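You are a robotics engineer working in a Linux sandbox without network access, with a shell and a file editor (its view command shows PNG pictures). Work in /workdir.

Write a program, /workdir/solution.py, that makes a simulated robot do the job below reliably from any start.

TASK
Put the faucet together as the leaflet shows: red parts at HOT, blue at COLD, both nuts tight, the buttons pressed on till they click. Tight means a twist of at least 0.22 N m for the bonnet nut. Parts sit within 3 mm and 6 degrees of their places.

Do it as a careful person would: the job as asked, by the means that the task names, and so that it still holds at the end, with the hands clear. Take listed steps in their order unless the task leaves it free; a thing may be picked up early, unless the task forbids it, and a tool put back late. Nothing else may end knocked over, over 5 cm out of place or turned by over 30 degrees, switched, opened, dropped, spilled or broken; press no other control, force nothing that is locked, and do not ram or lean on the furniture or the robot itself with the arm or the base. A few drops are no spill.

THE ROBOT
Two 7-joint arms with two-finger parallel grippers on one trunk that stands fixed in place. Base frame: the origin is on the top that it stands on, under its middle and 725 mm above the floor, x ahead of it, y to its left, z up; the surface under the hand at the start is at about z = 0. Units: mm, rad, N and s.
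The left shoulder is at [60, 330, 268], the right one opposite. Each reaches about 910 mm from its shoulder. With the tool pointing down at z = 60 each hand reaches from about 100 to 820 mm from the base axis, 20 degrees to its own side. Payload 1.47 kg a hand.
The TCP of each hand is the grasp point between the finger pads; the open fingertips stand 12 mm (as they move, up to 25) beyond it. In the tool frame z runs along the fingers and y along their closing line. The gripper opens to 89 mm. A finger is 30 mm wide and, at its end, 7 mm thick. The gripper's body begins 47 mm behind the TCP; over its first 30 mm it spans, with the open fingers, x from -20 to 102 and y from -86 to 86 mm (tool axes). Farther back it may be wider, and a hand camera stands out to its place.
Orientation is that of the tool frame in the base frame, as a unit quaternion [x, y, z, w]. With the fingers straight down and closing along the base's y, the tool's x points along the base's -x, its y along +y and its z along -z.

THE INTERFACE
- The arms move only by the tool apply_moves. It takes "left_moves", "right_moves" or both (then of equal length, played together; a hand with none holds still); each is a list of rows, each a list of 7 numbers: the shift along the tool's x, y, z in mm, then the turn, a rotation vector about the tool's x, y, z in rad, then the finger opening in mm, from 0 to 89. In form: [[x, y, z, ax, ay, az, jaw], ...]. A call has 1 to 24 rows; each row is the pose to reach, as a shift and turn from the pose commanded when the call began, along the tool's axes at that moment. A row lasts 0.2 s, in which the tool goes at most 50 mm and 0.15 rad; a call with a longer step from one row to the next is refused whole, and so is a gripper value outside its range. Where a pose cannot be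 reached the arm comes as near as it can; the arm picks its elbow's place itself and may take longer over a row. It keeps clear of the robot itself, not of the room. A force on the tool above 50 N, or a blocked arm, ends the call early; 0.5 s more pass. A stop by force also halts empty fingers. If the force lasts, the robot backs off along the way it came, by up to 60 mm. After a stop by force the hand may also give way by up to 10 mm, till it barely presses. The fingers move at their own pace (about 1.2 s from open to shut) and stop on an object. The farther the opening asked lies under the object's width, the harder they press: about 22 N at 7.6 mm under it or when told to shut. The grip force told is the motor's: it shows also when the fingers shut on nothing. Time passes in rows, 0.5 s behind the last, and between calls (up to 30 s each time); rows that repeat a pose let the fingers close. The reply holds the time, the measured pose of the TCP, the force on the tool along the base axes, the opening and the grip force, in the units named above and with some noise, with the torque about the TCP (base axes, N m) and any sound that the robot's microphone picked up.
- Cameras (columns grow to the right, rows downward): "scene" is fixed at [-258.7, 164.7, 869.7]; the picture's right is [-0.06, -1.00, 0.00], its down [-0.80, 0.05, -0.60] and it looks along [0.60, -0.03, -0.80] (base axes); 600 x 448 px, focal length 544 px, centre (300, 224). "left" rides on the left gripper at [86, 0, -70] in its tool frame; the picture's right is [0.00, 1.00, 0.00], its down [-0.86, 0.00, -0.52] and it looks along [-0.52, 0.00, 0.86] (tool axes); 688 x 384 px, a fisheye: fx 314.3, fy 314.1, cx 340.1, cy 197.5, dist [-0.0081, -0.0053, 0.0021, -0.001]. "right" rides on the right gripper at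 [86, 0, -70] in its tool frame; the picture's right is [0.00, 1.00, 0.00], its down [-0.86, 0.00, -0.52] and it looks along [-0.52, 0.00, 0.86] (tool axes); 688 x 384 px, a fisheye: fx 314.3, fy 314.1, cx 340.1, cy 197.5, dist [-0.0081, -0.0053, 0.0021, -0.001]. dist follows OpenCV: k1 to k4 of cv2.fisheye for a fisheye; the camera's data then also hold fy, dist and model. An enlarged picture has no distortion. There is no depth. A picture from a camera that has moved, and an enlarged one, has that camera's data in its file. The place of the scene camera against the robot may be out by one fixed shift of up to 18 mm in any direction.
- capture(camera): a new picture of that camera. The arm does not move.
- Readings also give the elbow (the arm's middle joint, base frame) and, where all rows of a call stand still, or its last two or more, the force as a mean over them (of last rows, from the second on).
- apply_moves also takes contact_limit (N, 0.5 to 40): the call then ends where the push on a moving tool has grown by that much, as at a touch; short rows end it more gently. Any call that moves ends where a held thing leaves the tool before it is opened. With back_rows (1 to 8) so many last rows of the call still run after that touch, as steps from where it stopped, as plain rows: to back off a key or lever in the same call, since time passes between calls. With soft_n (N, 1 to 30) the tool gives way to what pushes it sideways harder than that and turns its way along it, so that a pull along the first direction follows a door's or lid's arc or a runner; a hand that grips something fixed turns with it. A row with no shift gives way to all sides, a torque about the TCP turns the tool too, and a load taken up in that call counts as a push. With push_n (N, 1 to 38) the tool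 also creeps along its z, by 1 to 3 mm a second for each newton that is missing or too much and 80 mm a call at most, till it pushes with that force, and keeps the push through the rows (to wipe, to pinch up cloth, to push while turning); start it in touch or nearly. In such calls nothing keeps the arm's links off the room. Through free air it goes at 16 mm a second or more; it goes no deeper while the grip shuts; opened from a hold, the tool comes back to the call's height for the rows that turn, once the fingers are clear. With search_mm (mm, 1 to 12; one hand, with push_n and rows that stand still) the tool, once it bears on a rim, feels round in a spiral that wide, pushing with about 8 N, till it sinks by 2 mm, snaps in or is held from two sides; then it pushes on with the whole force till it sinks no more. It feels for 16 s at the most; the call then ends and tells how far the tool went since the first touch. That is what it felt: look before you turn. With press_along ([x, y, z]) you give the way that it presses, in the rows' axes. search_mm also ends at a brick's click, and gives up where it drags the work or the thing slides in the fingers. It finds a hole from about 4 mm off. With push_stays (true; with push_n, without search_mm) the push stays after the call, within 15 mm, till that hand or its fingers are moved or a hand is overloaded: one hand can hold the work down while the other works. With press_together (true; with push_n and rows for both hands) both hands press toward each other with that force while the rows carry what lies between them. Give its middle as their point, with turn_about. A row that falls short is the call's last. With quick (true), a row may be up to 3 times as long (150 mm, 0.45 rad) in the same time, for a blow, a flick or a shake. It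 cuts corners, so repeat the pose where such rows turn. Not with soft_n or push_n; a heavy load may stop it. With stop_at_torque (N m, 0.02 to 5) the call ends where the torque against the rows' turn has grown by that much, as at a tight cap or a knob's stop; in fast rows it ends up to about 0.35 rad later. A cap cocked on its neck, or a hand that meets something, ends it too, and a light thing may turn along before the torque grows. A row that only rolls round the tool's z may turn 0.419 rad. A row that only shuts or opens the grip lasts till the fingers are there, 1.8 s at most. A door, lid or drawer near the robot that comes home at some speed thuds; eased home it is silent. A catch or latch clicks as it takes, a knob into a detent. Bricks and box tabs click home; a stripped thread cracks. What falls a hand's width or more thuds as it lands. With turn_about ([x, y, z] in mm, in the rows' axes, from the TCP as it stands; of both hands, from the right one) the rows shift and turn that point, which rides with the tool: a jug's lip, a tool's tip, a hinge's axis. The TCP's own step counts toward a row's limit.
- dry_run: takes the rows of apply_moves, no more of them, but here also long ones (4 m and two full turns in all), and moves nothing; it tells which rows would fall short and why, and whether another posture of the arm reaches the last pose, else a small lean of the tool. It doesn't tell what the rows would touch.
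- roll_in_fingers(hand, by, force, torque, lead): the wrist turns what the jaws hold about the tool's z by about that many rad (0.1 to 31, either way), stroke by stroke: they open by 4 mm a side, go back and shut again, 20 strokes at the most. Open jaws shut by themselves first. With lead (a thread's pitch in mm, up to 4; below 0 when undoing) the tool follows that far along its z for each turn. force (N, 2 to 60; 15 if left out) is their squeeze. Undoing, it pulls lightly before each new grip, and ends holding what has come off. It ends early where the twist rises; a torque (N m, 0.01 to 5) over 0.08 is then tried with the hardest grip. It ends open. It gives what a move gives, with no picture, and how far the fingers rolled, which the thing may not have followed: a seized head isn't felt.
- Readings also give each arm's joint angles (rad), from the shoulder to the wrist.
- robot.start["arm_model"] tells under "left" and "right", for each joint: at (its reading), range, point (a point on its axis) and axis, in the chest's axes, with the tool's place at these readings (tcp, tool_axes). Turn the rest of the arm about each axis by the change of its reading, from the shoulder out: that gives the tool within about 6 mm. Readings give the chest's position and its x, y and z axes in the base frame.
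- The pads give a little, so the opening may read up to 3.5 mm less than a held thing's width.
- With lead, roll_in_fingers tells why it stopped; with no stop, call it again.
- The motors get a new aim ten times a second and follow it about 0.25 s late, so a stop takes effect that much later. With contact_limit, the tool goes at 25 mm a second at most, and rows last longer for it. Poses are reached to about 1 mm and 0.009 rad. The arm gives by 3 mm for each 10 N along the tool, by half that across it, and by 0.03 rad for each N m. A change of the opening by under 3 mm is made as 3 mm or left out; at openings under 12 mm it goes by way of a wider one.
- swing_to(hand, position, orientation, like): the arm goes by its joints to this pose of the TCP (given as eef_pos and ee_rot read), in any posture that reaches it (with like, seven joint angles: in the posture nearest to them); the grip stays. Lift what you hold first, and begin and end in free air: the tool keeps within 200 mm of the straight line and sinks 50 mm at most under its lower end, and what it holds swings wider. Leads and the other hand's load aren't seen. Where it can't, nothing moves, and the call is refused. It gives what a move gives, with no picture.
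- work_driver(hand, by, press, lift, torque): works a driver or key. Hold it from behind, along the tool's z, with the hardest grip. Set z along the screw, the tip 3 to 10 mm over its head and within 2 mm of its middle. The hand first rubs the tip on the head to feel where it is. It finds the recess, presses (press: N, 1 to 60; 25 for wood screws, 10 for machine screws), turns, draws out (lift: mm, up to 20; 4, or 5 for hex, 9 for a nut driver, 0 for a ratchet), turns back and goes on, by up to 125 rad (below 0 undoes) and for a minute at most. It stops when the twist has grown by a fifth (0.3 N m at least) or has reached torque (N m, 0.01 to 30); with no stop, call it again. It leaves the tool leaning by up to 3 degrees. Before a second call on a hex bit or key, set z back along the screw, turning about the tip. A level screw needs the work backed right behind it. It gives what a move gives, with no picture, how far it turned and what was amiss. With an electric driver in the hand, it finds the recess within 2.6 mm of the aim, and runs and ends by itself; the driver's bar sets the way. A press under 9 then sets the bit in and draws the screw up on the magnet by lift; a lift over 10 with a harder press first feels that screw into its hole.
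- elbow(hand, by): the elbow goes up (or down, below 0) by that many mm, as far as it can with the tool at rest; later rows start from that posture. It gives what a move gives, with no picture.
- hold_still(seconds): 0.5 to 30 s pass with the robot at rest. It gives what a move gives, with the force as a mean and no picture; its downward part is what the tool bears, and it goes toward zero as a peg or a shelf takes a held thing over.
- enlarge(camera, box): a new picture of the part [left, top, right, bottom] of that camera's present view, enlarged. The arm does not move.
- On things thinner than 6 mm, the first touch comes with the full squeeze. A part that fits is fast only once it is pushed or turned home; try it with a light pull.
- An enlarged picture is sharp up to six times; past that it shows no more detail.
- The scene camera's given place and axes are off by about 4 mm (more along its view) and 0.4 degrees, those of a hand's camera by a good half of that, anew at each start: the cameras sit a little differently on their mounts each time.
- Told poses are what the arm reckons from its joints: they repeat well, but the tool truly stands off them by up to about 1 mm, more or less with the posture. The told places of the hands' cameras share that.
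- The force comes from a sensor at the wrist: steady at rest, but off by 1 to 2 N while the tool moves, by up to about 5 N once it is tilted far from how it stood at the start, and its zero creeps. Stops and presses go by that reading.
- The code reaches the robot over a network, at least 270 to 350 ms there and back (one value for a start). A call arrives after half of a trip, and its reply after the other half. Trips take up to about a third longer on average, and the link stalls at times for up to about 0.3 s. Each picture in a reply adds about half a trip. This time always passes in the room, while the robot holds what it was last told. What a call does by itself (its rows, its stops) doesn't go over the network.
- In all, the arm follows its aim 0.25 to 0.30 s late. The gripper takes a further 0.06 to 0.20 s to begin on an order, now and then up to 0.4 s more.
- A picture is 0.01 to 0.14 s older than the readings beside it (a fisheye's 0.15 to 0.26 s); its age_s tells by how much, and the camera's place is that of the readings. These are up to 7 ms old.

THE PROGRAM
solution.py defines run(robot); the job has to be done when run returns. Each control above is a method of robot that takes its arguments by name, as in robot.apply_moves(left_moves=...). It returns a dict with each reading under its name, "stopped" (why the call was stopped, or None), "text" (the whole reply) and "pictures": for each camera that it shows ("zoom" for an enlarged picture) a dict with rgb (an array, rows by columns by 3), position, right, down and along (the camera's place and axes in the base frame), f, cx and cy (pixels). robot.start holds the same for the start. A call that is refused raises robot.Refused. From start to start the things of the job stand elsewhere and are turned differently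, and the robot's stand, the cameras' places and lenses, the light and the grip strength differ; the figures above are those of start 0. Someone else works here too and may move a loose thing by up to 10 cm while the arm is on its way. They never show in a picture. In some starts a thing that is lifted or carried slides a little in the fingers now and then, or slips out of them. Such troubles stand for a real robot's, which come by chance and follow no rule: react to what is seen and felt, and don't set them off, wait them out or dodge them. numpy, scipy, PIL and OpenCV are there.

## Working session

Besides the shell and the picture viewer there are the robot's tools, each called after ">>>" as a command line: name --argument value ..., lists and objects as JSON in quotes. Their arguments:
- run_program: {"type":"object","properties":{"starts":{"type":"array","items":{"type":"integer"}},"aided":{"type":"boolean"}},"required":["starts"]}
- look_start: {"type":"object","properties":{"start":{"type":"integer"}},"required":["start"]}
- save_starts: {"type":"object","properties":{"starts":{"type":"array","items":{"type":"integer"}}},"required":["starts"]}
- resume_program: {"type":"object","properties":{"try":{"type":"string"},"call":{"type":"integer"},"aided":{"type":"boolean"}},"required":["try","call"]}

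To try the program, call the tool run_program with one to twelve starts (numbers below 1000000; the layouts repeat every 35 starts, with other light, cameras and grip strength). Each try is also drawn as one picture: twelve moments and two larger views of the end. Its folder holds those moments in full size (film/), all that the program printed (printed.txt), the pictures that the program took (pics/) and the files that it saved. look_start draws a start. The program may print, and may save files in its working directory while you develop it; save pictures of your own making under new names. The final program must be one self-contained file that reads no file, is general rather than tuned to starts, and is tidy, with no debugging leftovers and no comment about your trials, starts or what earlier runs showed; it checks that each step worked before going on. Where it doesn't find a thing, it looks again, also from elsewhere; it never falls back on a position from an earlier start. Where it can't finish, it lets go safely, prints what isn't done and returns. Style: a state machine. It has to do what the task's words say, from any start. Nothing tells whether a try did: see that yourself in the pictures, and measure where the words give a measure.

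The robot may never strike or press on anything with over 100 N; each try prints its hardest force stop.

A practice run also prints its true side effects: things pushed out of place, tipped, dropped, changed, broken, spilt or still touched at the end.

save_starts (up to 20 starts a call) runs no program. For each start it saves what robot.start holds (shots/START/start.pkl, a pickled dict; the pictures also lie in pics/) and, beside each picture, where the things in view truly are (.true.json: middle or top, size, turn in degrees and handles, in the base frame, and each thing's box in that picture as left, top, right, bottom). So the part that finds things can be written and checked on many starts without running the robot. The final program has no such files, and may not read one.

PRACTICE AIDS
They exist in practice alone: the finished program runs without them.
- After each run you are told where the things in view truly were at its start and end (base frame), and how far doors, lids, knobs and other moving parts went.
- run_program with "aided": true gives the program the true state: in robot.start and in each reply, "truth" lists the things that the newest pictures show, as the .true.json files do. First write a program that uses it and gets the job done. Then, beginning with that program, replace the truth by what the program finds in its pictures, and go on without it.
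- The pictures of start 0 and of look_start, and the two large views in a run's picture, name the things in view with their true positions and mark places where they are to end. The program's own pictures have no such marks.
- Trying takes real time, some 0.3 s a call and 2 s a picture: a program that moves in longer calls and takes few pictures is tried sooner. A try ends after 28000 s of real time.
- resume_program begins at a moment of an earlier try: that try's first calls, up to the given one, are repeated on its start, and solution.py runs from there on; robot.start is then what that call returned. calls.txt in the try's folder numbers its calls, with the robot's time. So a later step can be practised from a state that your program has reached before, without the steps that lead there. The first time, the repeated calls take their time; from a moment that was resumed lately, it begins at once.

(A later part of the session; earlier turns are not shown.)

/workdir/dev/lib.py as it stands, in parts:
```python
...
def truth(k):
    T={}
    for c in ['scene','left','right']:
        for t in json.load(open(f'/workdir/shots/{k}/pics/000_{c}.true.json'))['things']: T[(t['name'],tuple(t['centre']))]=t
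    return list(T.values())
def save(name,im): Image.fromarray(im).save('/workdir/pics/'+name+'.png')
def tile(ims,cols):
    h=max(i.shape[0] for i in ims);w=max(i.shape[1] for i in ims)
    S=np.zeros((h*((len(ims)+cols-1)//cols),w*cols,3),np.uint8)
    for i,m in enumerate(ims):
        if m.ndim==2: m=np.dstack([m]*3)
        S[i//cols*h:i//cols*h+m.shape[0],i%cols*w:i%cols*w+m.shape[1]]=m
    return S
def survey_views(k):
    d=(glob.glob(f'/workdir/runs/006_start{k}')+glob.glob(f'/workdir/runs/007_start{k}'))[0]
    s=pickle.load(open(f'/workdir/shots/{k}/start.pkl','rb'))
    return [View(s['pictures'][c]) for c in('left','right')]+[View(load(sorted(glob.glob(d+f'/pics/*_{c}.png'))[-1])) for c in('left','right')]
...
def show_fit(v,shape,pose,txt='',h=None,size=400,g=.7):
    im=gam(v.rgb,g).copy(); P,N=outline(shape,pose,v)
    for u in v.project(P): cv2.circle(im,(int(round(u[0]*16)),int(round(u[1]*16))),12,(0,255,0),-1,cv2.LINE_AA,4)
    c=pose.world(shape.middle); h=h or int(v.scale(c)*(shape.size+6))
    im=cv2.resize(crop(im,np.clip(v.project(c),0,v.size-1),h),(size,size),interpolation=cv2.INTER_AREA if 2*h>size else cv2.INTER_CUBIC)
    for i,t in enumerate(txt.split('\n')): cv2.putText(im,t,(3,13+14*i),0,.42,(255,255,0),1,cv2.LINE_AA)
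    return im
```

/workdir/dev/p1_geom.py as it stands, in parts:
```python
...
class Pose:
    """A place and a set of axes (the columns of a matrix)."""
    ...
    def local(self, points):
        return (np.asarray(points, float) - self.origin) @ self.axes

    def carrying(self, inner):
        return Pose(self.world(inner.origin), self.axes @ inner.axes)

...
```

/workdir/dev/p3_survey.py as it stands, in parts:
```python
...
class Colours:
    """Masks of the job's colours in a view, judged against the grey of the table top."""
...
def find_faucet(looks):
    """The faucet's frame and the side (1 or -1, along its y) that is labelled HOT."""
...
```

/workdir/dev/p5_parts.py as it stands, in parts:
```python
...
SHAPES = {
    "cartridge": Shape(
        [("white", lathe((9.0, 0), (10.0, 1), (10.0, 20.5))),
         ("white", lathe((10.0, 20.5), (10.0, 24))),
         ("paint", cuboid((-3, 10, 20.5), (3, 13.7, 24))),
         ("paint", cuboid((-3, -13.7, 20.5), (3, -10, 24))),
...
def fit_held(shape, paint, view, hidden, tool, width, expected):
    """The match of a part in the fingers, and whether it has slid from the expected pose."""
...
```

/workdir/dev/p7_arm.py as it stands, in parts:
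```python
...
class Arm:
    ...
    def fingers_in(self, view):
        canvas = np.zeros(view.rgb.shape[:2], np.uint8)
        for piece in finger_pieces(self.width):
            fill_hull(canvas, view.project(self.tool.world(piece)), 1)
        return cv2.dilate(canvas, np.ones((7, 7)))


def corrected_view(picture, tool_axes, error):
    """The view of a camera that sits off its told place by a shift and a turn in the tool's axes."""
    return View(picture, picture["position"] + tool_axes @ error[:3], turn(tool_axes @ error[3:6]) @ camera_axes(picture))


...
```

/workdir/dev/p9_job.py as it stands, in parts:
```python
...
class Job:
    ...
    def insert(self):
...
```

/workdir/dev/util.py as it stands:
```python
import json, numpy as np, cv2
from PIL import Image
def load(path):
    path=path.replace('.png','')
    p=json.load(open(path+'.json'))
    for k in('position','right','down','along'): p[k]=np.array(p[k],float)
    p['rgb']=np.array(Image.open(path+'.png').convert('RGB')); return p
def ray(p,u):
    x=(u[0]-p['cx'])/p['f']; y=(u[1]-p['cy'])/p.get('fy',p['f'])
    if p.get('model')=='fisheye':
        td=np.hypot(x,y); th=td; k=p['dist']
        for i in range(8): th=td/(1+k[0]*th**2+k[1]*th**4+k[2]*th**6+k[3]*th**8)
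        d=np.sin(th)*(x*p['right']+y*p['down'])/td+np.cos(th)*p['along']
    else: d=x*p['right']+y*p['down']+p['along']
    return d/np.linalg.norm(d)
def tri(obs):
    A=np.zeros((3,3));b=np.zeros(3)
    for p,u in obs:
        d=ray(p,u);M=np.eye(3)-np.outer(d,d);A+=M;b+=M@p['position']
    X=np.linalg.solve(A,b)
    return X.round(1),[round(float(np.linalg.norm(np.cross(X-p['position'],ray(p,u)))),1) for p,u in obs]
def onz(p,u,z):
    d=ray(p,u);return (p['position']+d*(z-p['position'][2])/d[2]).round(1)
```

```bash
cd /workdir/runs/010_start15; ls; grep -v '   ->' log.txt | grep -v ' move \| swing \| zoom ' | cut -c1-260 | head -150
```

```text
calls.txt
film
film.png
log.txt
pics
printed.txt
solution.py
zooms.pkl
   0.0 STATE survey None
   3.9 survey [444. 120.   0.] 136.00 -1 [684. 236.   0.] [696. -32.   0.]
   3.9 locate red cartridge [[337.8  90.2  19.4] tilt 102 yaw 68.1 sup 0.07 fill 0.00 alone -0.07]
   3.9 locate red button [[298.7  31.3   0. ] tilt 0 yaw 0.0 sup 0.99 fill 0.89 alone 1.00]
   3.9 letter red 0.84 146.00
   3.9 found red button [298.65  31.3    6.  ] 0
   3.9 locate red cartridge [[512.4 280.7   0. ] tilt 0 yaw 149.3 sup 0.96 fill 0.60 alone 1.00]
   3.9 locate red button [[508.6 278.9   9.5] tilt 90 yaw 21.2 sup 0.46 fill 0.90 alone -0.01]
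   3.9 found red cartridge [512.36 280.74  34.35] 0
   3.9 locate blue cartridge [[ 222.1 -204.    10.1] tilt 81 yaw 69.3 sup 0.15 fill -0.35 alone 1.00]
   3.9 locate blue button [[ 233.4 -187.9    0. ] tilt 0 yaw 0.0 sup 1.00 fill 0.87 alone 1.00]
   3.9 letter blue 0.85 30.00
   3.9 found blue button [ 233.37 -187.89    6.  ] 0
   3.9 locate blue cartridge [[ 332.7 -485.5   19.4] tilt 102 yaw 7.2 sup 0.16 fill 0.19 alone 0.23]
   3.9 locate blue button [[ 324.8 -474.2    0. ] tilt 0 yaw 0.0 sup 0.42 fill 0.40 alone 0.58]
   3.9 letter blue 0.13 212.00
   3.9 found blue button [ 324.8  -474.16    6.  ] 180
   3.9 locate nut [[ -74.2 -339.9   14.3] tilt 180 yaw 180.0 sup 0.05 fill 0.58 alone 0.58]
   3.9 locate nut [[ 104.  -516.    14.3] tilt 180 yaw 180.0 sup 0.05 fill 0.76 alone 0.36]
   3.9 locate nut [[223.5  81.9  -0. ] tilt 0 yaw 0.0 sup 0.57 fill 0.64 alone 1.00]
   3.9 found nut [223.54  81.87   7.15] 0
   3.9 locate nut [[257.  227.7  14.3] tilt 180 yaw 180.0 sup 0.48 fill -0.64 alone 1.00]
   3.9 locate nut [[415.   79.1  40. ] tilt 0 yaw 0.0 sup 0.74 fill 0.14 alone 1.00]
   3.9 locate nut [[626.4 238.6  19.5] tilt 90 yaw 17.5 sup 0.18 fill 0.15 alone 1.00]
   3.9 locate nut [[614.7 230.1  38.3] tilt 180 yaw 180.0 sup 0.24 fill -0.34 alone 0.74]
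   3.9 locate handle [[  -8.1 -345.8    0. ] tilt 0 yaw 49.0 sup 0.15 fill 0.85 alone -0.34]
   3.9 locate nut [[ -67.5 -343.3   14.3] tilt 180 yaw 180.0 sup 0.03 fill 0.34 alone 0.70]
   3.9 locate handle [[257.9 206.5   0. ] tilt 0 yaw 45.4 sup 0.19 fill -0.46 alone 1.00]
   3.9 locate nut [[257.1 227.7  14.3] tilt 180 yaw 180.0 sup 0.48 fill -0.57 alone 1.00]
   3.9 locate handle [[272.  -33.2   0. ] tilt 0 yaw 28.4 sup 0.65 fill 0.83 alone 1.00]
   3.9 locate nut [[250.4 -56.3  14.3] tilt 180 yaw 180.0 sup 0.06 fill -0.91 alone 1.00]
   3.9 found handle [271.97 -33.21  12.  ] 0
   3.9 locate handle [[ 362.7 -185.3    0. ] tilt 0 yaw 56.6 sup 0.60 fill 0.84 alone 1.00]
   3.9 locate nut [[ 365.8 -194.8   14.3] tilt 180 yaw 180.0 sup 0.14 fill -0.91 alone 1.00]
   3.9 found handle [ 362.68 -185.35   12.  ] 0
   3.9 locate blue cartridge [[ 310.1 -610.6   19.4] tilt 102 yaw -89.0 sup 0.11 fill 0.44 alone -0.83]
   3.9 locate blue button [[ 295.9 -573.6    9.5] tilt 90 yaw -80.5 sup 0.31 fill 0.90 alone -0.27]
   3.9 locate blue cartridge [[ 326.2 -452.3   19.4] tilt 102 yaw 24.0 sup 0.35 fill 0.06 alone 0.23]
   3.9 locate blue button [[ 316.3 -447.5    0. ] tilt 0 yaw 0.0 sup 0.31 fill -0.16 alone 0.80]
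   3.9 locate blue cartridge [[622.5 451.    0. ] tilt 0 yaw 77.5 sup 0.71 fill 0.34 alone 1.00]
   3.9 locate blue button [[630.3 465.8   9.5] tilt 90 yaw 70.9 sup 0.51 fill 0.88 alone 0.16]
   3.9 found blue cartridge [622.54 450.96  34.35] 0
   3.9 locate nut [[255.6 230.6  -0. ] tilt 0 yaw 0.0 sup 0.60 fill 0.86 alone 1.00]
   3.9 found nut [255.59 230.64   7.15] 0
   3.9 locate handle [[ 309.2 -498.7   24. ] tilt 180 yaw 175.8 sup 0.14 fill 0.90 alone -0.77]
   3.9 locate nut [[ 276.2 -458.7   14.3] tilt 180 yaw 180.0 sup 0.14 fill -0.91 alone 1.00]
   3.9 STATE sight_seats red cartridge at HOT
  32.8 bore 10.78 0.88
  32.8 bore 10.75 0.68
  36.4 bore 10.83 0.93
  36.4 bore 10.11 0.75
  39.8 bore 10.71 0.41
  39.8 bore 10.89 0.75
  43.3 bore 10.43 0.72
  43.3 bore 10.73 0.96
  43.3 calibrate [-4.85 -0.65  3.46] [-5.21  8.95  0.2 ] [445.83 120.26] 135.20 [ 0.09  0.01  0.14  0.05 -0.01 -0.   -0.19  0.55 -0.09 -0.17  0.03 -0.05 -0.   -0.06]
  51.7 bore 9.71 0.72
  51.7 bore 10.44 0.82
  55.2 bore 10.33 0.91
  55.2 bore 10.53 0.65
  58.6 bore 10.32 0.88
  58.6 bore 10.42 0.62
  62.0 bore 10.36 0.68
  62.0 bore 10.24 0.93
  62.0 calibrate [-0.61 -2.19 -1.91] [-1.79 -6.03  0.48] [445.79 120.35] 134.92 [ 0.67  1.01 -0.09  0.12  0.03 -0.18 -0.06 -0.01  0.07  0.07  0.1  -0.02 -0.19 -0.04 -0.14 -0.24]
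  62.0 STATE choose red cartridge at HOT
  62.0 grasp ('left', 'red cartridge', array([512.36, 280.74,  70.  ]), array([-30.74,   0.  ]), 0, np.float64(4.40375906059797))
  62.0 STATE pick red cartridge at HOT
  71.2 locate red cartridge [[510.7 279.8   0. ] tilt 0 yaw 150.6 sup 0.97 fill 0.58 alone 1.00]
  81.2 STATE insert red cartridge at HOT
  84.1 TRUTH expected [480.96 156.78 191.95] yaw -134.8 [('red cartridge', [481.0, 156.0, 192.0], -135.0, 0)]
  84.1 held steady [[480.7 155.7 157.6] tilt 0 yaw -136.0 sup 0.78 fill 0.71 alone 0.20] [-0.76  0.56 -0.02] slid [[480.6 154.9 156.4] tilt 0 yaw -138.0 sup 0.95 fill 0.75 alone 0.22] [-1.37  1.09  1.23] [0.01 0.83 3.2 ]
  91.0 excess 3.30
 104.9 excess after search -0.73
 104.9 STATE release red cartridge at HOT
 106.2 STATE <lambda> red cartridge at HOT
 107.7 TRUTH expected [481.63 156.31  90.55] yaw -134.8 [('red cartridge', [481.0, 156.0, 91.0], -133.0, 0)]
 107.7 check red cartridge [[481.2 156.6  56.6] tilt 0 yaw -130.7 sup 0.95 fill 0.71 alone -0.50] [-0.41  0.32  0.38] [0.   0.   4.08]
 107.7 STATE choose blue cartridge at COLD
 107.7 grasp ('left', 'blue cartridge', array([622.54, 450.96,  70.  ]), array([-12.47,   0.  ]), 0, np.float64(2.1050599323013763))
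 107.7 STATE pick blue cartridge at COLD
 111.8 locate blue cartridge [[624.  449.2   0. ] tilt 0 yaw 84.3 sup 0.97 fill 0.61 alone 1.00]
 121.6 STATE insert blue cartridge at COLD
 123.6 TRUTH expected [409.69  84.12 192.25] yaw 45.2 [('blue cartridge', [410.0, 83.0, 193.0], 45.0, 0)]
 123.6 held steady [[409.2  84.  157.9] tilt 0 yaw 44.2 sup 0.94 fill 0.75 alone 0.27] [-0.24  0.32  0.01] slid [[408.7  84.2 156.9] tilt 0 yaw 43.2 sup 0.94 fill 0.78 alone 0.28] [-0.73  0.51  1.04] [-0.    0.5   2.01]
 129.5 excess 17.00
 138.0 excess after search 0.73
 138.0 STATE release blue cartridge at COLD
 139.5 STATE <lambda> blue cartridge at COLD
 141.2 TRUTH expected [410.03  84.22  90.55] yaw 45.2 [('blue cartridge', [409.0, 84.0, 91.0], 46.0, 0)]
 141.2 check blue cartridge [[409.8  84.2  58. ] tilt 0 yaw 44.9 sup 0.96 fill 0.55 alone -0.74] [-0.2   0.    1.81] [ 0.    0.   -0.33]
 141.2 STATE choose nut at HOT
 141.2 grasp ('left', 'nut', array([223.54,  81.87,  26.07]), array([-60.,   0.]), 0, np.float64(1.6945493918789967))
 141.2 STATE pick nut at HOT
 146.1 locate nut [[224.4  85.5   0. ] tilt 0 yaw 0.0 sup 0.85 fill 0.87 alone 1.00]
 155.7 STATE insert nut at HOT
 158.2 TRUTH expected [481.89 156.71 164.95] yaw 135.0 [('red cartridge', [481.0, 156.0, 91.0], -133.0, 0), ('bonnet nut', [482.0, 156.0, 165.0], -32.0, 0)]
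 158.2 held steady [[481.6 155.7 157.9] tilt 0 yaw 135.0 sup 0.93 fill 0.87 alone 0.85] [-0.92  0.47 -0.09] slid [[482.  155.9 158.6] tilt 1 yaw 135.0 sup 1.00 fill 0.84 alone 0.85] [-0.54  0.65 -0.75] [ 0.   -0.92 -0.  ]
 166.4 excess 1.70
 166.4 STATE tighten nut at HOT
 245.3 turned 19.11 True
 245.3 STATE <lambda> nut at HOT
 247.0 TRUTH expected [481.63 156.31  79.15] yaw 135.2 [('red cartridge', [481.0, 156.0, 91.0], -133.0, 0), ('bonnet nut', [482.0, 156.0, 79.0], -46.0, 0)]
 247.0 check nut [[481.6 156.   74.7] tilt 0 yaw 135.2 sup 0.84 fill 0.81 alone 0.70] [-0.08 -0.3   2.74] [0. 0. 0.]
 247.0 STATE choose nut at COLD
 247.0 grasp ('right', 'nut', array([255.59, 230.64,  26.05]), array([75.,  0.]), 0, np.float64(4.77595272608913))
 247.0 STATE pick nut at COLD
 257.1 locate nut [[257.7 229.    0. ] tilt 0 yaw 0.0 sup 0.84 fill 0.89 alone 1.00]
 267.0 STATE  nut at COLD
 268.3 STATE choose nut at COLD
 268.3 STATE search nut at COLD
 271.9 locate nut [[637.4 269.4  43.5] tilt 90 yaw 24.2 sup 0.12 fill -0.15 alone 0.89]
 271.9 locate nut [[608.9 229.9  19.5] tilt 90 yaw -18.9 sup 0.15 fill 0.18 alone 0.70]
 271.9 locate nut [[216.6 152.1  -0. ] tilt 0 yaw 0.0 sup 0.71 fill 0.89 alone 1.00]
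 271.9 found nut [216.58 152.15   7.15] 0
 271.9 STATE choose nut at COLD
 271.9 grasp ('right', 'nut', array([216.58, 152.15,  26.05]), array([75.,  0.]), 0, np.float64(0.8814552425314262))
 271.9 STATE pick nut at COLD
 277.7 locate nut [[217.1 152.8  -0. ] tilt 0 yaw 0.0 sup 0.91 fill 0.89 alone 1.00]
 287.6 STATE insert nut at COLD
 289.9 TRUTH expected [409.17  84.57 164.75] yaw -45.0 [('blue cartridge', [409.0, 84.0, 91.0], 46.0, 0), ('bonnet nut', [409.0, 84.0, 165.0], 127.0, 0)]
 289.9 held steady [[409.   85.1 157.6] tilt 0 yaw -45.0 sup 0.93 fill 0.86 alone 0.92] [ 0.26 -0.49 -0.03] slid [[408.8  85.2 157.9] tilt 2 yaw -45.0 sup 0.99 fill 0.84 alone 0.92] [ 0.21 -0.68 -0.32] [-0.   -1.68  0.  ]
 299.1 excess 0.20
 299.1 STATE tighten nut at COLD
 391.2 turned 19.18 True
 391.2 STATE <lambda> nut at COLD
 392.9 TRUTH expected [409.81  84.48  79.15] yaw -45.1 [('blue cartridge', [409.0, 84.0, 91.0], 46.0, 0), ('bonnet nut', [409.0, 84.0, 79.0], 110.0, 0)]
 392.9 check nut [[410.1  84.4  73. ] tilt 0 yaw -45.1 sup 0.90 fill 0.79 alone 0.83] [ 0.32 -0.08  0.98] [0. 0. 0.]
 392.9 STATE choose handle at HOT
 392.9 grasp ('right', 'handle', array([271.97, -33.21,  23.5 ]), array([28.36,  0.  ]), 0, np.float64(1.5237005327252662))
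 392.9 STATE pick handle at HOT
 397.6 locate handle [[271.3 -29.3   0. ] tilt 0 yaw 28.9 sup 0.69 fill 0.79 alone 1.00]
 408.1 STATE insert handle at HOT
 410.6 TRUTH expected [481.71 156.75 169.1 ] yaw 45.0 [('red cartridge', [481.0, 156.0, 91.0], -133.0, 0), ('cross handle', [481.0, 155.0, 170.0], 44.0, 0), ('bonnet nut', [482.0, 156.0, 79.0], -46.0, 0)]
 410.6 held steady [[481.2 156.3 157.1] tilt 0 yaw 44.6 sup 0.67 fill 0.78 alone 0.59] [-0.66 -0.06 -0.03] slid [[483.7 158.8 159.5] tilt 2 yaw 43.9 sup 0.74 fill 0.77 alone 0.58] [ 2.8  -0.04 -2.43] [-0.    1.86  1.13]
 417.9 excess 0.20
 417.9 STATE release handle at HOT
 419.4 STATE <lambda> handle at HOT
 421.0 TRUTH expected [481.76 156.22 108.  ] yaw 44.9 [('red cartridge', [481.0, 156.0, 91.0], -133.0, 0), ('cross handle', [481.0, 156.0, 108.0], 44.0, 0), ('bonnet nut', [482.0, 156.0, 79.0], -46.0, 0)]
 421.0 check handle [[481.6 156.5  95.1] tilt 0 yaw 42.6 sup 0.61 fill 0.86 alone -0.10] [-0.2   0.25 -0.91] [ 0.    0.   -2.27]
 421.0 STATE choose handle at COLD
 421.0 grasp ('right', 'handle', array([ 362.68, -185.35,   23.5 ]), array([56.59,  0.  ]), 0, np.float64(1.7585833605666645))
 421.0 STATE pick handle at COLD
 424.8 locate handle [[ 359.6 -181.3    0. ] tilt 0 yaw 54.7 sup 0.67 fill 0.82 alone 0.99]
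 435.1 STATE insert handle at COLD
 437.0 TRUTH expected [409.67  85.94 170.  ] yaw 45.1 [('blue cartridge', [409.0, 84.0, 91.0], 46.0, 0), ('cross handle', [409.0, 84.0, 169.0], 136.0, 0), ('bonnet nut', [409.0, 84.0, 79.0], 110.0, 0)]
 437.0 held steady [[410.4  86.1 158. ] tilt 0 yaw 46.8 sup 0.66 fill 0.77 alone 0.79] [0.59 0.4  0.03] slid [[409.9  85.5 156.5] tilt 2 yaw 46.9 sup 0.69 fill 0.79 alone 0.81] [-0.13  0.47  1.48] [-0.02  1.96 -1.86]
 444.4 excess 0.50
 444.4 STATE release handle at COLD
 445.8 STATE <lambda> handle at COLD
```

View /workdir/runs/010_start15/film.png

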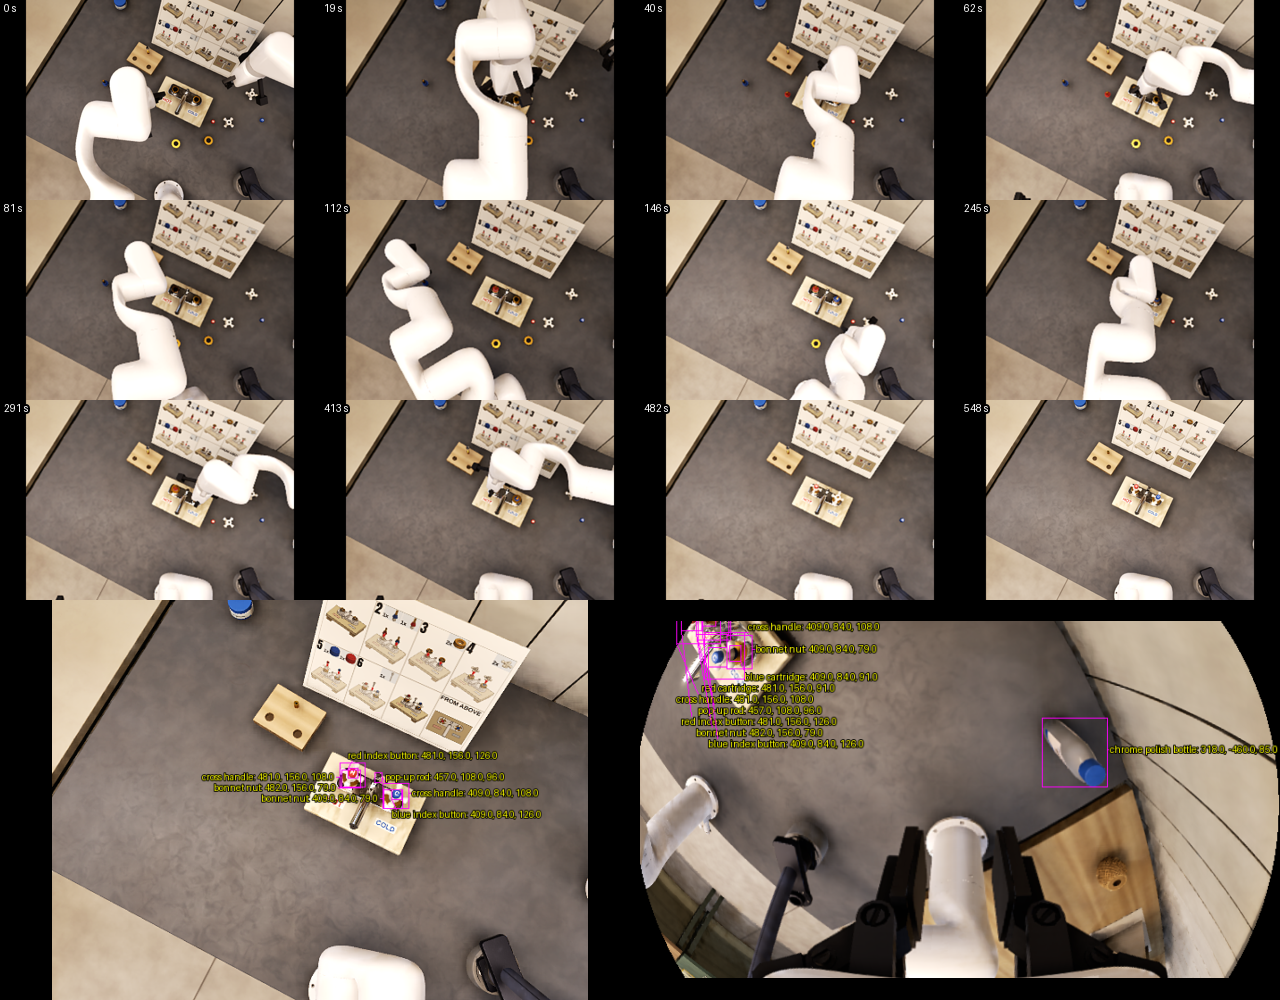

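```bash
cd /workdir/runs/010_start15; grep -v '   ->' log.txt | grep -v ' move \| swing \| zoom ' | cut -c1-260 | tail -n +151 | grep -v STATE; echo; sed -n '/^ 447/,/^ 47[0-9]/p' log.txt | grep -- '->\|move' | cut -c1-250 | head -40
```

```text
 447.3 TRUTH expected [409.81  84.48 108.  ] yaw 44.9 [('blue cartridge', [409.0, 84.0, 91.0], 46.0, 0), ('cross handle', [410.0, 84.0, 108.0], 136.0, 0), ('bonnet nut', [409.0, 84.0, 79.0], 110.0, 0)]
 447.3 check handle [[409.7  84.6  93.8] tilt 0 yaw 44.5 sup 0.57 fill 0.84 alone -0.03] [-0.1   0.14 -2.24] [ 0.    0.   -0.38]
 447.3 grasp ('right', 'red button', array([298.65,  31.3 ,  27.08]), array([71.,  0.]), 0, np.float64(0.6305176964814281))
 453.6 locate red button [[297.5  33.6   0. ] tilt 0 yaw 0.0 sup 0.99 fill 0.87 alone 1.00]
 453.6 letter red 0.82 146.00
 465.6 TRUTH expected [481.83 156.14 163.4 ] yaw 135.0 [('red cartridge', [481.0, 156.0, 91.0], -133.0, 0), ('cross handle', [481.0, 156.0, 108.0], 44.0, 0), ('red index button', [481.0, 156.0, 164.0], 44.0, 0), ('bonnet nut', [482.0, 156.0, 79.0], -46.0, 0)]
 465.6 held steady [[481.6 156.3 157.4] tilt 0 yaw 135.0 sup 1.00 fill 0.78 alone 1.00] [ 0.03 -0.28  0.01] slid [[481.1 155.7 156.5] tilt 0 yaw 135.0 sup 1.00 fill 0.82 alone 1.00] [-0.79 -0.43  0.95] [ 0.   0.3 -0. ]
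 472.0 excess 0.00
 473.7 heard heard: snap
 476.9 TRUTH expected [481.76 156.22 126.  ] yaw 134.9 [('red cartridge', [481.0, 156.0, 91.0], -133.0, 0), ('cross handle', [481.0, 156.0, 108.0], 44.0, 0), ('red index button', [481.0, 156.0, 126.0], 44.0, 0), ('bonnet nut', [482.0, 156.0, 79.0], -46.0, 0)]
 476.9 check red button [[481.5 156.3 119.5] tilt 0 yaw 134.9 sup 0.96 fill 0.78 alone 0.99] [-0.24  0.11 -0.51] [0. 0. 0.]
 476.9 grasp ('left', 'blue button', array([ 233.37, -187.89,   27.08]), array([-75.,   0.]), 0, np.float64(4.259967860863324))
 486.3 locate blue button [[ 233.  -182.6    0. ] tilt 0 yaw 0.0 sup 1.00 fill 0.88 alone 1.00]
 486.3 letter blue 0.75 26.00
 498.5 TRUTH expected [409.76  84.57 164.2 ] yaw 135.0 [('blue cartridge', [409.0, 84.0, 91.0], 46.0, 0), ('cross handle', [410.0, 84.0, 108.0], 136.0, 0), ('bonnet nut', [409.0, 84.0, 79.0], 110.0, 0), ('blue index button', [409.0, 83.0, 164.0], -137.0, 0)]
 498.5 held steady [[409.5  84.5 158.2] tilt 0 yaw 135.0 sup 0.33 fill 0.53 alone 1.00] [-0.21 -0.09 -0.01] slid [[407.4  82.4 156.9] tilt 0 yaw 135.0 sup 1.00 fill 0.73 alone 1.00] [-3.19  0.46  1.27] [0.   0.41 0.  ]
 504.0 excess 2.76
 512.3 excess after search -2.66
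 512.3 heard heard: snap
 515.1 TRUTH expected [410.03  84.22 126.  ] yaw 135.2 [('blue cartridge', [409.0, 84.0, 91.0], 46.0, 0), ('cross handle', [409.0, 84.0, 108.0], 136.0, 0), ('bonnet nut', [409.0, 84.0, 79.0], 110.0, 0), ('blue index button', [409.0, 84.0, 126.0], -140.0, 0)]
 515.1 check blue button [[409.8  84.4 120.9] tilt 0 yaw 135.2 sup 1.00 fill 0.75 alone 1.00] [-0.21  0.19  0.91] [0. 0. 0.]
 515.1 grasp ('left', 'rod', array([703.28, 213.02,  91.  ]), array([0., 0.]), 0, np.float64(2.7684991078654297))
 520.5 locate rod [[706.6 212.5   5. ] tilt 0 yaw 0.0 sup 0.73 fill 0.73 alone -1.00]
 532.8 TRUTH expected [457.18 107.66 198.2 ] yaw 45.2 [('pop-up rod', [457.0, 107.0, 198.0], -96.0, 0)]
 532.8 held steady [[457.9 107.6 158.2] tilt 0 yaw 45.2 sup 0.79 fill 0.36 alone 0.32] [0.6  0.56 0.02] slid [[458.3 107.9 163.3] tilt 3 yaw 45.2 sup 0.89 fill 0.34 alone 0.35] [ 1.07  0.62 -5.09] [-0.   -3.07 -0.  ]
 540.5 excess 0.30
 543.6 TRUTH expected [457.89 108.28  96.  ] yaw 45.2 [('pop-up rod', [457.0, 108.0, 96.0], -96.0, 0)]
 543.6 check rod [[457.9 108.3  58.8] tilt 0 yaw 45.2 sup 0.78 fill 0.35 alone -0.38] [-0.    0.02  2.77] [0. 0. 0.]

 447.3    -> [409.4  84.2 186.7] yaw 44.7 w 66.70 f [-0.2, 0.0, -0.4] Tz 0.01 q3 0.04  ["right joints allow a turn about the tool's z of: [2.967, -3.316]"]
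 447.3 move right [410.3   84.9  186.99] 29.99 {}
 450.4    -> [409.6  84.4 186.6] yaw 44.7 w 29.40 f [-0.2, 0.0, -0.4] Tz 0.00 q3 0.04  ["right joints allow a turn about the tool's z of: [2.967, -3.316]"]
 452.1    -> [298.4  31.  200.3] yaw 71.0 w 29.40 f [-0.2, -0.1, 0.0] Tz 0.00 q3 0.13  
 453.6    -> [298.6  31.   93.2] yaw 70.8 w 29.40 f [-0.4, -0.1, 0.0] Tz 0.00 q3 -0.03  
 453.6 move right [297.48  33.65  27.08] 29.99 {'contact_limit': 6}
 458.1    -> [297.1  33.6  27.5] yaw 70.8 w 29.40 f [-0.1, -0.3, 0.1] Tz 0.01 q3 -0.01  ["right joints allow a turn about the tool's z of: [4.014, -3.491]"]
 458.1 move right [297.48  33.65  27.08] 0 {}
 459.7    -> [297.1  33.6  27.6] yaw 70.8 w 18.90 f [0.0, -0.2, 0.1] Tz 0.01 q3 -0.01  ["right joints allow a turn about the tool's z of: [4.014, -3.491]"]
 459.7 move right [297.48  33.65  93.08] 0 {}
 461.4    -> [297.8  33.6  93.4] yaw 70.8 w 18.90 f [-0.2, -0.4, -0.2] Tz 0.01 q3 -0.01  ["right joints allow a turn about the tool's z of: [3.316, -2.793]"]
 461.4 move right [297.48  33.65 185.52] 0 {}
 463.2    -> [297.2  33.4 185.2] yaw 70.9 w 18.90 f [0.0, -0.1, -0.4] Tz 0.00 q3 0.01  ["right joints allow a turn about the tool's z of: [3.316, -2.793]"]
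 465.6    -> [481.8 156.  184.9] yaw 59.7 w 18.90 f [-0.2, -0.1, -0.3] Tz 0.00 q3 0.02  
 465.6 move right [481.67 156.07 170.5 ] 0 {}
 468.0    -> [481.9 156.1 171.3] yaw 59.7 w 18.90 f [-0.1, 0.0, 0.2] Tz 0.00 q3 0.02  ["right joints allow a turn about the tool's z of: [3.491, -3.142]"]
 468.0 move right [481.67 156.07 145.3 ] 0 {'contact_limit': 4}
 472.0    -> [481.5 156.3 148.3] yaw 59.7 w 18.90 f [-0.5, -0.1, 0.6] Tz 0.00 q3 0.02 stopped in row 12 (right hand): the force on the tool changed by as much as was asked; the commanded pose now lies on the row's line, as far along as the tool g ["r
```

```bash
cd /workdir/runs/010_start17; grep -n 'STATE choose nut at COLD' log.txt | head -2; awk '$1>=236' log.txt | cut -c1-250 | head -24; echo; grep 'bore\|calib\|survey\|excess\|held\|check' log.txt | cut -c1-260
```

```text
272: 232.5 STATE choose nut at COLD
279: 234.7 STATE choose nut at COLD
 238.3    -> [481.2 154.7 248.8] yaw 31.3 w 50.10 f [0.0, 0.1, 0.2] Tz 0.00 q3 0.02  
 238.3 swing right [193.42 230.27  92.05] [195.   0.]
 238.3 STATE  nut at COLD
 238.3 STATE choose nut at COLD
 238.3 grasp ('right', 'nut', array([193.42, 230.27,  26.09]), array([-45.,   0.]), 0, np.float64(4.658081243859394))
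 238.3 STATE pick nut at COLD
 238.3 swing right [193.42 230.27  92.09] [-45.   0.]
 238.3 STATE  nut at COLD
 238.3 STATE choose nut at COLD
 238.3 grasp ('right', 'nut', array([193.42, 230.27,  26.05]), array([-75.,   0.]), 0, np.float64(5.443478948474461))
 238.3 STATE pick nut at COLD
 238.3 swing right [193.42 230.27  92.05] [-75.   0.]
 238.3 STATE  nut at COLD
 238.3 STATE choose nut at COLD
 238.3 grasp ('right', 'nut', array([193.42, 230.27,  26.09]), array([225.,   0.]), 0, np.float64(5.545606087534813))
 238.3 STATE pick nut at COLD
 238.3 swing right [193.42 230.27  92.09] [225.   0.]
 238.3 STATE  nut at COLD
 238.3 STATE choose nut at COLD
 238.3 grasp ('right', 'nut', array([194.97, 224.48,  26.05]), array([105.,   0.]), -6, np.float64(33.38162654229073))
 238.3 STATE pick nut at COLD
 238.3 swing right [194.97 224.48 224.05] [105.   0.]
 238.3 STATE  nut at COLD
 238.3 STATE choose nut at COLD

   0.0 STATE survey None
   4.2 survey [444. 120.   0.] 134.00 -1 [656. 212.   0.] [ 608. -128.    0.]
  28.8 bore 10.50 0.87
  28.8 bore 10.51 0.75
  32.1 bore 10.47 0.96
  32.1 bore 10.66 0.59
  35.3 bore 10.68 0.62
  35.3 bore 10.61 0.76
  38.6 bore 10.44 0.84
  38.6 bore 10.35 0.97
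  38.6 calibrate [ 2.57  0.94 -1.74] [-2.4   0.02 -0.24] [444.7  120.22] 135.19 [ 0.08 -0.12 -0.11 -0.23  0.08  0.03  0.11 -0.03  0.05  0.06  0.01  0.12 -0.07 -0.01 -0.18  0.11]
  46.4 bore 10.34 0.71
  46.4 bore 10.97 0.81
  49.7 bore 11.05 0.88
  49.7 bore 10.83 0.54
  52.9 bore 10.92 0.91
  52.9 bore 10.45 0.81
  56.2 bore 10.51 0.71
  56.2 bore 10.93 0.93
  56.2 calibrate [-2.46 -1.5   6.11] [0.14 0.69 0.44] [445.29 119.44] 135.04 [ 0.4   0.3  -0.06  0.17  0.04 -0.36 -0.05 -0.07  0.13  0.06 -0.83  0.08 -0.04 -0.42]
  58.6 bore 10.95 0.75
  58.6 bore 10.94 0.76
  58.6 calibrate [-2.84 -1.52  5.74] [0.63 3.4  0.48] [445.39 119.47] 134.88 [ 0.45  0.59 -0.1   0.25  0.02 -0.31  0.11 -0.04  0.39  0.3  -0.54  0.12 -0.05 -0.2  -0.13 -0.1  -0.05 -0.34]
  74.9 held steady [[481.2 155.  157.9] tilt 0 yaw 44.8 sup 0.98 fill 0.73 alone 0.13] [ 0.   -0.12  0.03] slid [[480.6 154.5 156.4] tilt 0 yaw 44.9 sup 0.98 fill 0.75 alone 0.15] [-0.75 -0.18  1.47] [ 0.    0.56 -0.01]
  82.0 excess 0.20
  85.0 check red cartridge [[481.6 155.2  55.7] tilt 0 yaw 43.6 sup 0.95 fill 0.67 alone -0.61] [ 0.21 -0.16 -0.47] [ 0.   0.  -1.3]
 100.0 held steady [[409.   83.6 157.7] tilt 0 yaw 43.9 sup 0.98 fill 0.79 alone 0.79] [-0.38 -0.03  0.02] slid [[410.1  82.6 154.4] tilt 2 yaw 45.4 sup 1.00 fill 0.83 alone 0.78] [-1.85  0.01  3.33] [-0.08  1.75 -0.53]
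 107.6 excess 0.40
 110.4 check blue cartridge [[409.4  83.6  56.3] tilt 0 yaw 44.5 sup 0.98 fill 0.68 alone 0.16] [ 0.01 -0.01  0.07] [ 0.    0.   -0.38]
 134.2 held steady [[481.5 155.4 158.4] tilt 0 yaw -44.8 sup 0.98 fill 0.86 alone 0.85] [ 0.47  0.05 -0.03] slid [[481.5 155.5 158.7] tilt 1 yaw -44.8 sup 0.99 fill 0.84 alone 0.85] [ 0.57  0.02 -0.3 ] [-0.   -1.09 -0.  ]
 142.1 excess -0.10
 232.5 check nut [[481.6 155.6  73.7] tilt 0 yaw -45.1 sup 0.90 fill 0.72 alone 0.86] [0.24 0.24 1.66] [0. 0. 0.]
```

```bash
cd /workdir/dev
cat > /tmp/q.py <<'E'
import sys; sys.path.insert(0,'/workdir/dev')
from lib import *
import matplotlib; 
E
cat > t_dist.py <<'E'
from lib import *
rows=[]
for k in range(20):
    looks=[Colours(v) for v in survey_views(k)]
    F,hot=find_faucet(looks)
    T=truth(k)
    print(k,F.origin[:2],round(math.degrees(F.yaw)),' '.join('%s(%d,%d)%s'%(''.join(w[0] for w in t['name'].split()),*F.local(t['centre'])[:2],'T%d'%t['tilt'] if t.get('tilt') else '') for t in T))
E
timeout 280 python3 t_dist.py
```

```text
0 [376.  44.] 136 rc(-62,-150) ch(142,-25) bc(171,-238)T102 ch(132,355) pr(20,-266) bn(230,151) rib(9,296) bn(61,238) bib(-79,362) l(-246,-50) db(49,-262)
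1 [372.  52.] 134 rc(140,18) ch(204,191) bc(-112,-145) ch(81,281) pr(106,-252) bn(136,83) rib(-77,81) bn(16,196) bib(-149,200) db(134,-263) l(-268,-115)
2 [ 444. -116.] 226 rc(-57,-160) ch(175,-80) bc(155,138) ch(20,312) pr(117,-213) bn(64,191) rib(-76,47) bn(188,237) bib(-62,175) l(-240,-27) db(145,-221)
3 [ 444. -120.] 226 rc(132,-53) ch(-161,306) bc(-7,-374) ch(205,24) pr(17,-235) bn(174,214) rib(-51,193) bn(53,332) bib(163,260) l(-223,13) db(46,-226)
4 [ 408. -156.] 226 rc(-176,-205) ch(157,36) bc(-135,-119) ch(-29,192) pr(72,-233) bn(275,161) rib(-46,282) bn(169,294) bib(-102,221) l(-286,51) db(102,-230)
5 [ 376. -124.] 224 rc(128,-57) ch(137,54) bc(181,-45) ch(227,107) pr(2,-258) bn(83,174) rib(-27,222) bn(268,230) bib(-11,303) l(-292,50) db(30,-264)
6 [ 336. -156.] 226 rc(122,-113) ch(152,121) bc(-129,-87) ch(-109,262) pr(-50,-286) bn(138,-27) rib(-89,41) bn(60,167) bib(113,284) l(-290,102)
7 [376.  48.] 136 rc(156,46) ch(10,199) bc(-114,108) ch(-195,328) pr(8,-229) bn(174,175) rib(-69,281) bn(248,192) bib(94,149) db(38,-225) l(-281,-118)
8 [448. 120.] 136 rc(222,-188) ch(162,-77) bc(64,-363) ch(-28,373) pr(-32,-222) bn(118,51) rib(-54,162) bn(40,186) bib(17,269) db(-2,-220) l(-244,-73)
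9 [372.  48.] 136 rc(141,-305) ch(-128,26) bc(39,-358) ch(97,265) pr(-6,-243) bn(129,23) rib(22,175) bn(150,185) bib(15,215) db(23,-242) l(-282,-15)
10 [ 408. -156.] 224 rc(217,-66) ch(-134,27) bc(-7,-137) ch(186,30) pr(13,-272) bn(44,181) rib(-95,151) bn(24,313) bib(-36,353) db(42,-282) l(-291,-3)
11 [376.  48.] 136 rc(224,-120) ch(-100,15) bc(174,48) ch(138,175) pr(-18,-242) bn(55,196) rib(-79,167) bn(6,340) bib(-87,224) l(-279,-115) db(8,-256)
12 [400.  28.] 268 rc(29,-207) ch(-124,64) bc(122,-64) ch(55,405) pr(111,-212) bn(288,170) rib(-34,174) bn(198,267) bib(-176,311) l(-301,-8) db(140,-218)
13 [372.  48.] 134 rc(169,68) ch(-149,203) bc(186,7) ch(91,288) pr(-18,-262) bn(140,161) rib(-17,153) bn(250,152) bib(-11,193) l(-260,-87) db(7,-248)
14 [ 444. -120.] 226 rc(-22,-222) ch(203,379) bc(-81,-190) ch(-108,374) pr(98,-247) bn(106,230) rib(-49,155) bn(14,236) bib(-93,299) l(-255,-54) db(126,-239)
15 [444. 120.] 136 rc(62,-160) ch(20,228) bc(98,-362) ch(-148,276) pr(-124,-248) bn(208,51) rib(45,163) bn(133,178) bib(-57,365) l(-278,-50) db(-94,-252)
16 [ 376. -192.] 224 rc(2,-227) ch(157,-34) bc(-77,-74) ch(278,181) pr(91,-214) bn(26,201) rib(-66,41) bn(186,337) bib(-50,258) l(-256,-3)
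17 [444. 120.] 134 rc(-120,71) ch(153,223) bc(-99,-31) ch(-71,233) pr(-112,-209) bn(165,-12) rib(-83,154) bn(255,102) bib(-93,335) l(-286,59) db(-82,-217) cpb(-329,493)
18 [372. 116.] 134 rc(-28,-371) ch(192,-24) bc(-65,-318) ch(-112,264) pr(-52,-249) bn(0,173) rib(-89,162) bn(77,323) bib(-49,173) l(-232,-69) db(-23,-240)
19 [372.  52.] 136 rc(-47,-243) ch(-91,80) bc(55,152) ch(-3,281) pr(27,-218) bn(184,0) rib(-18,215) bn(153,230) bib(-100,204) db(57,-216) l(-265,-60)
```

```bash
cd /workdir/runs/010_start14; grep 'letter\|TRUTH\|calib\|survey\|excess\|held\|check\|grasp\|turned' log.txt | cut -c1-330 | sed 's/np.float64//; s/array//g' | tail -32
```

```text
 412.3 excess 0.10
 415.3 TRUTH expected [409.   -83.92 108.  ] yaw 45.2 [('red cartridge', [410.0, -84.0, 91.0], 135.0, 0), ('cross handle', [410.0, -84.0, 108.0], -46.0, 0), ('bonnet nut', [409.0, -84.0, 79.0], 78.0, 0)]
 415.3 check handle [[409.2 -83.8  95.7] tilt 0 yaw 43.0 sup 0.57 fill 0.85 alone -0.01] [ 0.24  0.11 -0.26] [ 0.    0.   -2.13]
 415.3 grasp ('right', 'handle', ([ 789.63, -302.73,   26.65]), ([27.54, 15.  ]), 0, (38.939386686515704))
 439.4 grasp ('right', 'handle', ([ 620.18, -379.87,   23.53]), ([-5.31,  0.  ]), 0, (1.3401020843162215))
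 453.1 TRUTH expected [ 481.4 -155.8  171. ] yaw -44.8 [('blue cartridge', [482.0, -156.0, 91.0], -45.0, 0), ('cross handle', [482.0, -157.0, 165.0], -45.0, 0), ('bonnet nut', [482.0, -156.0, 79.0], -72.0, 0)]
 453.1 held steady [[ 481.3 -155.8  159. ] tilt 0 yaw -46.1 sup 0.38 fill 0.52 alone 0.54] [-0.04  0.03  0.  ] slid [[ 479.8 -154.1  151.9] tilt 1 yaw -46.8 sup 0.63 fill 0.64 alone 0.37] [-2.34 -0.1   7.12] [-0.12 -0.78  2.  ]
 458.1 excess 26.64
 462.8    -> [ 481.3 -155.3  126.1] yaw -42.7 w 55.90 f [-0.4, -0.1, 0.5] Tz 0.00 q3 0.13 stopped in row 3 (right hand): it sank and bears again, or is held from two sides; the commanded pose is now the measured one ["right joints allow a turn about the tool's z of: [1.92, -4.189]", 'the right tool went since the first touch: [-
 462.8 excess after search -1.18
 465.6 TRUTH expected [ 481.05 -155.55  108.  ] yaw -44.8 [('blue cartridge', [482.0, -156.0, 91.0], -45.0, 0), ('cross handle', [482.0, -156.0, 108.0], -42.0, 0), ('bonnet nut', [482.0, -156.0, 79.0], -72.0, 0)]
 465.6 check handle [[ 481.3 -155.4   96. ] tilt 0 yaw -43.4 sup 0.66 fill 0.86 alone -0.05] [ 0.24  0.2  -0.03] [0.   0.   1.39]
 465.6 grasp ('right', 'red button', ([ 589.33, -191.46,   27.08]), ([-29.,   0.]), 0, (2.98344483687823))
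 471.5 letter red 0.76 74.00
 484.6 TRUTH expected [409.32 -83.35 164.9 ] yaw -134.8 [('red cartridge', [410.0, -84.0, 91.0], 135.0, 0), ('cross handle', [410.0, -84.0, 108.0], -46.0, 0), ('bonnet nut', [409.0, -84.0, 79.0], 78.0, 0), ('red index button', [410.0, -84.0, 165.0], 129.0, 0)]
 484.6 held steady [[409.7 -84.2 158.9] tilt 0 yaw -134.8 sup 0.91 fill 0.73 alone 1.00] [-0.89 -0.15 -0.03] slid [[410.2 -85.3 157.9] tilt 1 yaw -134.8 sup 1.00 fill 0.76 alone 1.00] [-2.11 -0.31  0.96] [-0.    1.02  0.  ]
 490.4 excess 0.20
 495.1 TRUTH expected [409.   -83.92 126.  ] yaw -134.8 [('red cartridge', [410.0, -84.0, 91.0], 135.0, 0), ('cross handle', [410.0, -84.0, 108.0], -46.0, 0), ('bonnet nut', [409.0, -84.0, 79.0], 78.0, 0), ('red index button', [410.0, -84.0, 126.0], 129.0, 0)]
 495.1 check red button [[409.2 -83.8 121. ] tilt 0 yaw -134.8 sup 1.00 fill 0.74 alone 0.97] [0.24 0.09 1.01] [0. 0. 0.]
 495.1 grasp ('right', 'blue button', ([ 726.69, -260.64,   27.08]), ([7., 0.]), 0, (3.3020744990986315))
 500.7 letter blue 0.82 296.00
 513.0 TRUTH expected [ 481.23 -155.74  164.4 ] yaw -134.8 [('blue cartridge', [482.0, -156.0, 91.0], -45.0, 0), ('cross handle', [482.0, -156.0, 108.0], -42.0, 0), ('bonnet nut', [482.0, -156.0, 79.0], -72.0, 0), ('blue index button', [482.0, -157.0, 164.0], -47.0, 0)]
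 513.0 held steady [[ 480.9 -155.1  158.4] tilt 0 yaw -134.8 sup 1.00 fill 0.70 alone 1.00] [-0.74  0.01 -0.02] slid [[ 480.4 -154.2  157.3] tilt 2 yaw -134.8 sup 1.00 fill 0.75 alone 1.00] [-1.78 -0.01  1.07] [0.   1.42 0.  ]
 518.8 excess 0.30
 523.5 TRUTH expected [ 481.05 -155.55  126.  ] yaw -134.8 [('blue cartridge', [482.0, -156.0, 91.0], -45.0, 0), ('cross handle', [482.0, -156.0, 108.0], -42.0, 0), ('bonnet nut', [482.0, -156.0, 79.0], -72.0, 0), ('blue index button', [482.0, -156.0, 126.0], -47.0, 0)]
 523.5 check blue button [[ 481.2 -155.4  121.2] tilt 0 yaw -134.8 sup 0.78 fill 0.71 alone 0.98] [0.16 0.12 1.2 ] [0. 0. 0.]
 523.5 grasp ('right', 'rod', ([199.  , -18.02,  91.  ]), ([60.,  0.]), 0, (1.302615912894597))
 540.8 TRUTH expected [ 457.17 -108.54  197.8 ] yaw -134.9 [('pop-up rod', [458.0, -107.0, 197.0], -134.0, 0)]
 540.8 held steady [[ 457.4 -108.4  157.8] tilt 0 yaw -134.9 sup 0.69 fill 0.36 alone 0.34] [-0.18 -0.26 -0.  ] slid [[ 456.1 -106.6  157. ] tilt 1 yaw -134.9 sup 0.82 fill 0.33 alone 0.35] [-2.38 -0.59  0.81] [-0.   -0.96  0.  ]
 548.1 excess 1.30
 550.8 TRUTH expected [ 457.01 -107.68   96.  ] yaw -134.8 [('pop-up rod', [458.0, -108.0, 96.0], -134.0, 0)]
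 550.8 check rod [[ 457.1 -107.5   58.1] tilt 0 yaw -134.8 sup 0.84 fill 0.41 alone -0.36] [0.12 0.17 2.13] [0. 0. 0.]
```

```bash
cd /workdir/dev; cat util.py; ls /workdir/runs/010_start15/pics | head -8; ls /workdir/runs/010_start15/pics | wc -l; cat /workdir/runs/010_start15/pics/$(ls /workdir/runs/010_start15/pics | grep zoom.json | head -1) | cut -c1-600; cat >> lib.py <<'E'


def zooms(run):
    d='/workdir/runs/'+run; Z=pickle.load(open(d+'/zooms.pkl','rb')); fs=sorted(glob.glob(d+'/pics/*zoom*.png'))
    if len(Z)!=len(fs): print('zoom count differs',run,len(Z),len(fs))
    for z,f in zip(Z,fs):
        z['file']=f; z['tool']=Pose(*z['tool'])
    return Z[:len(fs)]
def zview(z):
    v=corrected_view(load(z['file']),z['tool'].axes,z['err'])
    a=Arm.__new__(Arm); a.width=z['width']; a.tool=z['tool']
    return v,a.fingers_in(v)
E
cat > t_h.py <<'E'
from lib import *
ims=[]
for run in sys.argv[1:]:
  for z in zooms(run):
    if z['held']:
        name,paint,o,ax=z['held']; v,h=zview(z); pose=z['tool'].carrying(Pose(o,ax))
        m,slid=fit_held(SHAPES[name],paint,v,h,z['tool'],z['width'],pose)
        ims.append(show_fit(v,SHAPES[name],m.pose,'%s %d %s'%(run,z['n'],slid),size=500))
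save('a',tile([ims[i] for i in (0,2,4,6,7,8)],3))
E
timeout 250 python3 t_h.py 010_start15
```

```text
import json, numpy as np, cv2
from PIL import Image
def load(path):
    path=path.replace('.png','')
    p=json.load(open(path+'.json'))
    for k in('position','right','down','along'): p[k]=np.array(p[k],float)
    p['rgb']=np.array(Image.open(path+'.png').convert('RGB')); return p
def ray(p,u):
    x=(u[0]-p['cx'])/p['f']; y=(u[1]-p['cy'])/p.get('fy',p['f'])
    if p.get('model')=='fisheye':
        td=np.hypot(x,y); th=td; k=p['dist']
        for i in range(8): th=td/(1+k[0]*th**2+k[1]*th**4+k[2]*th**6+k[3]*th**8)
        d=np.sin(th)*(x*p['right']+y*p['down'])/td+np.cos(th)*p['along']
    else: d=x*p['right']+y*p['down']+p['along']
    return d/np.linalg.norm(d)
def tri(obs):
    A=np.zeros((3,3));b=np.zeros(3)
    for p,u in obs:
        d=ray(p,u);M=np.eye(3)-np.outer(d,d);A+=M;b+=M@p['position']
    X=np.linalg.solve(A,b)
    return X.round(1),[round(float(np.linalg.norm(np.cross(X-p['position'],ray(p,u)))),1) for p,u in obs]
def onz(p,u,z):
    d=ray(p,u);return (p['position']+d*(z-p['position'][2])/d[2]).round(1)
000_left.json
000_left.png
000_right.json
000_right.png
000_scene.json
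000_scene.png
003_left.json
003_left.png
166
{"position": [329.3, 169.5, 540.5], "right": [-0.0035, 1.0, 0.0024], "down": [1.0, 0.0035, 0.0016], "along": [0.0016, 0.0024, -1.0], "f": 2566.5, "cx": 1036.4, "cy": 513.6, "age_s": 0.197}
```

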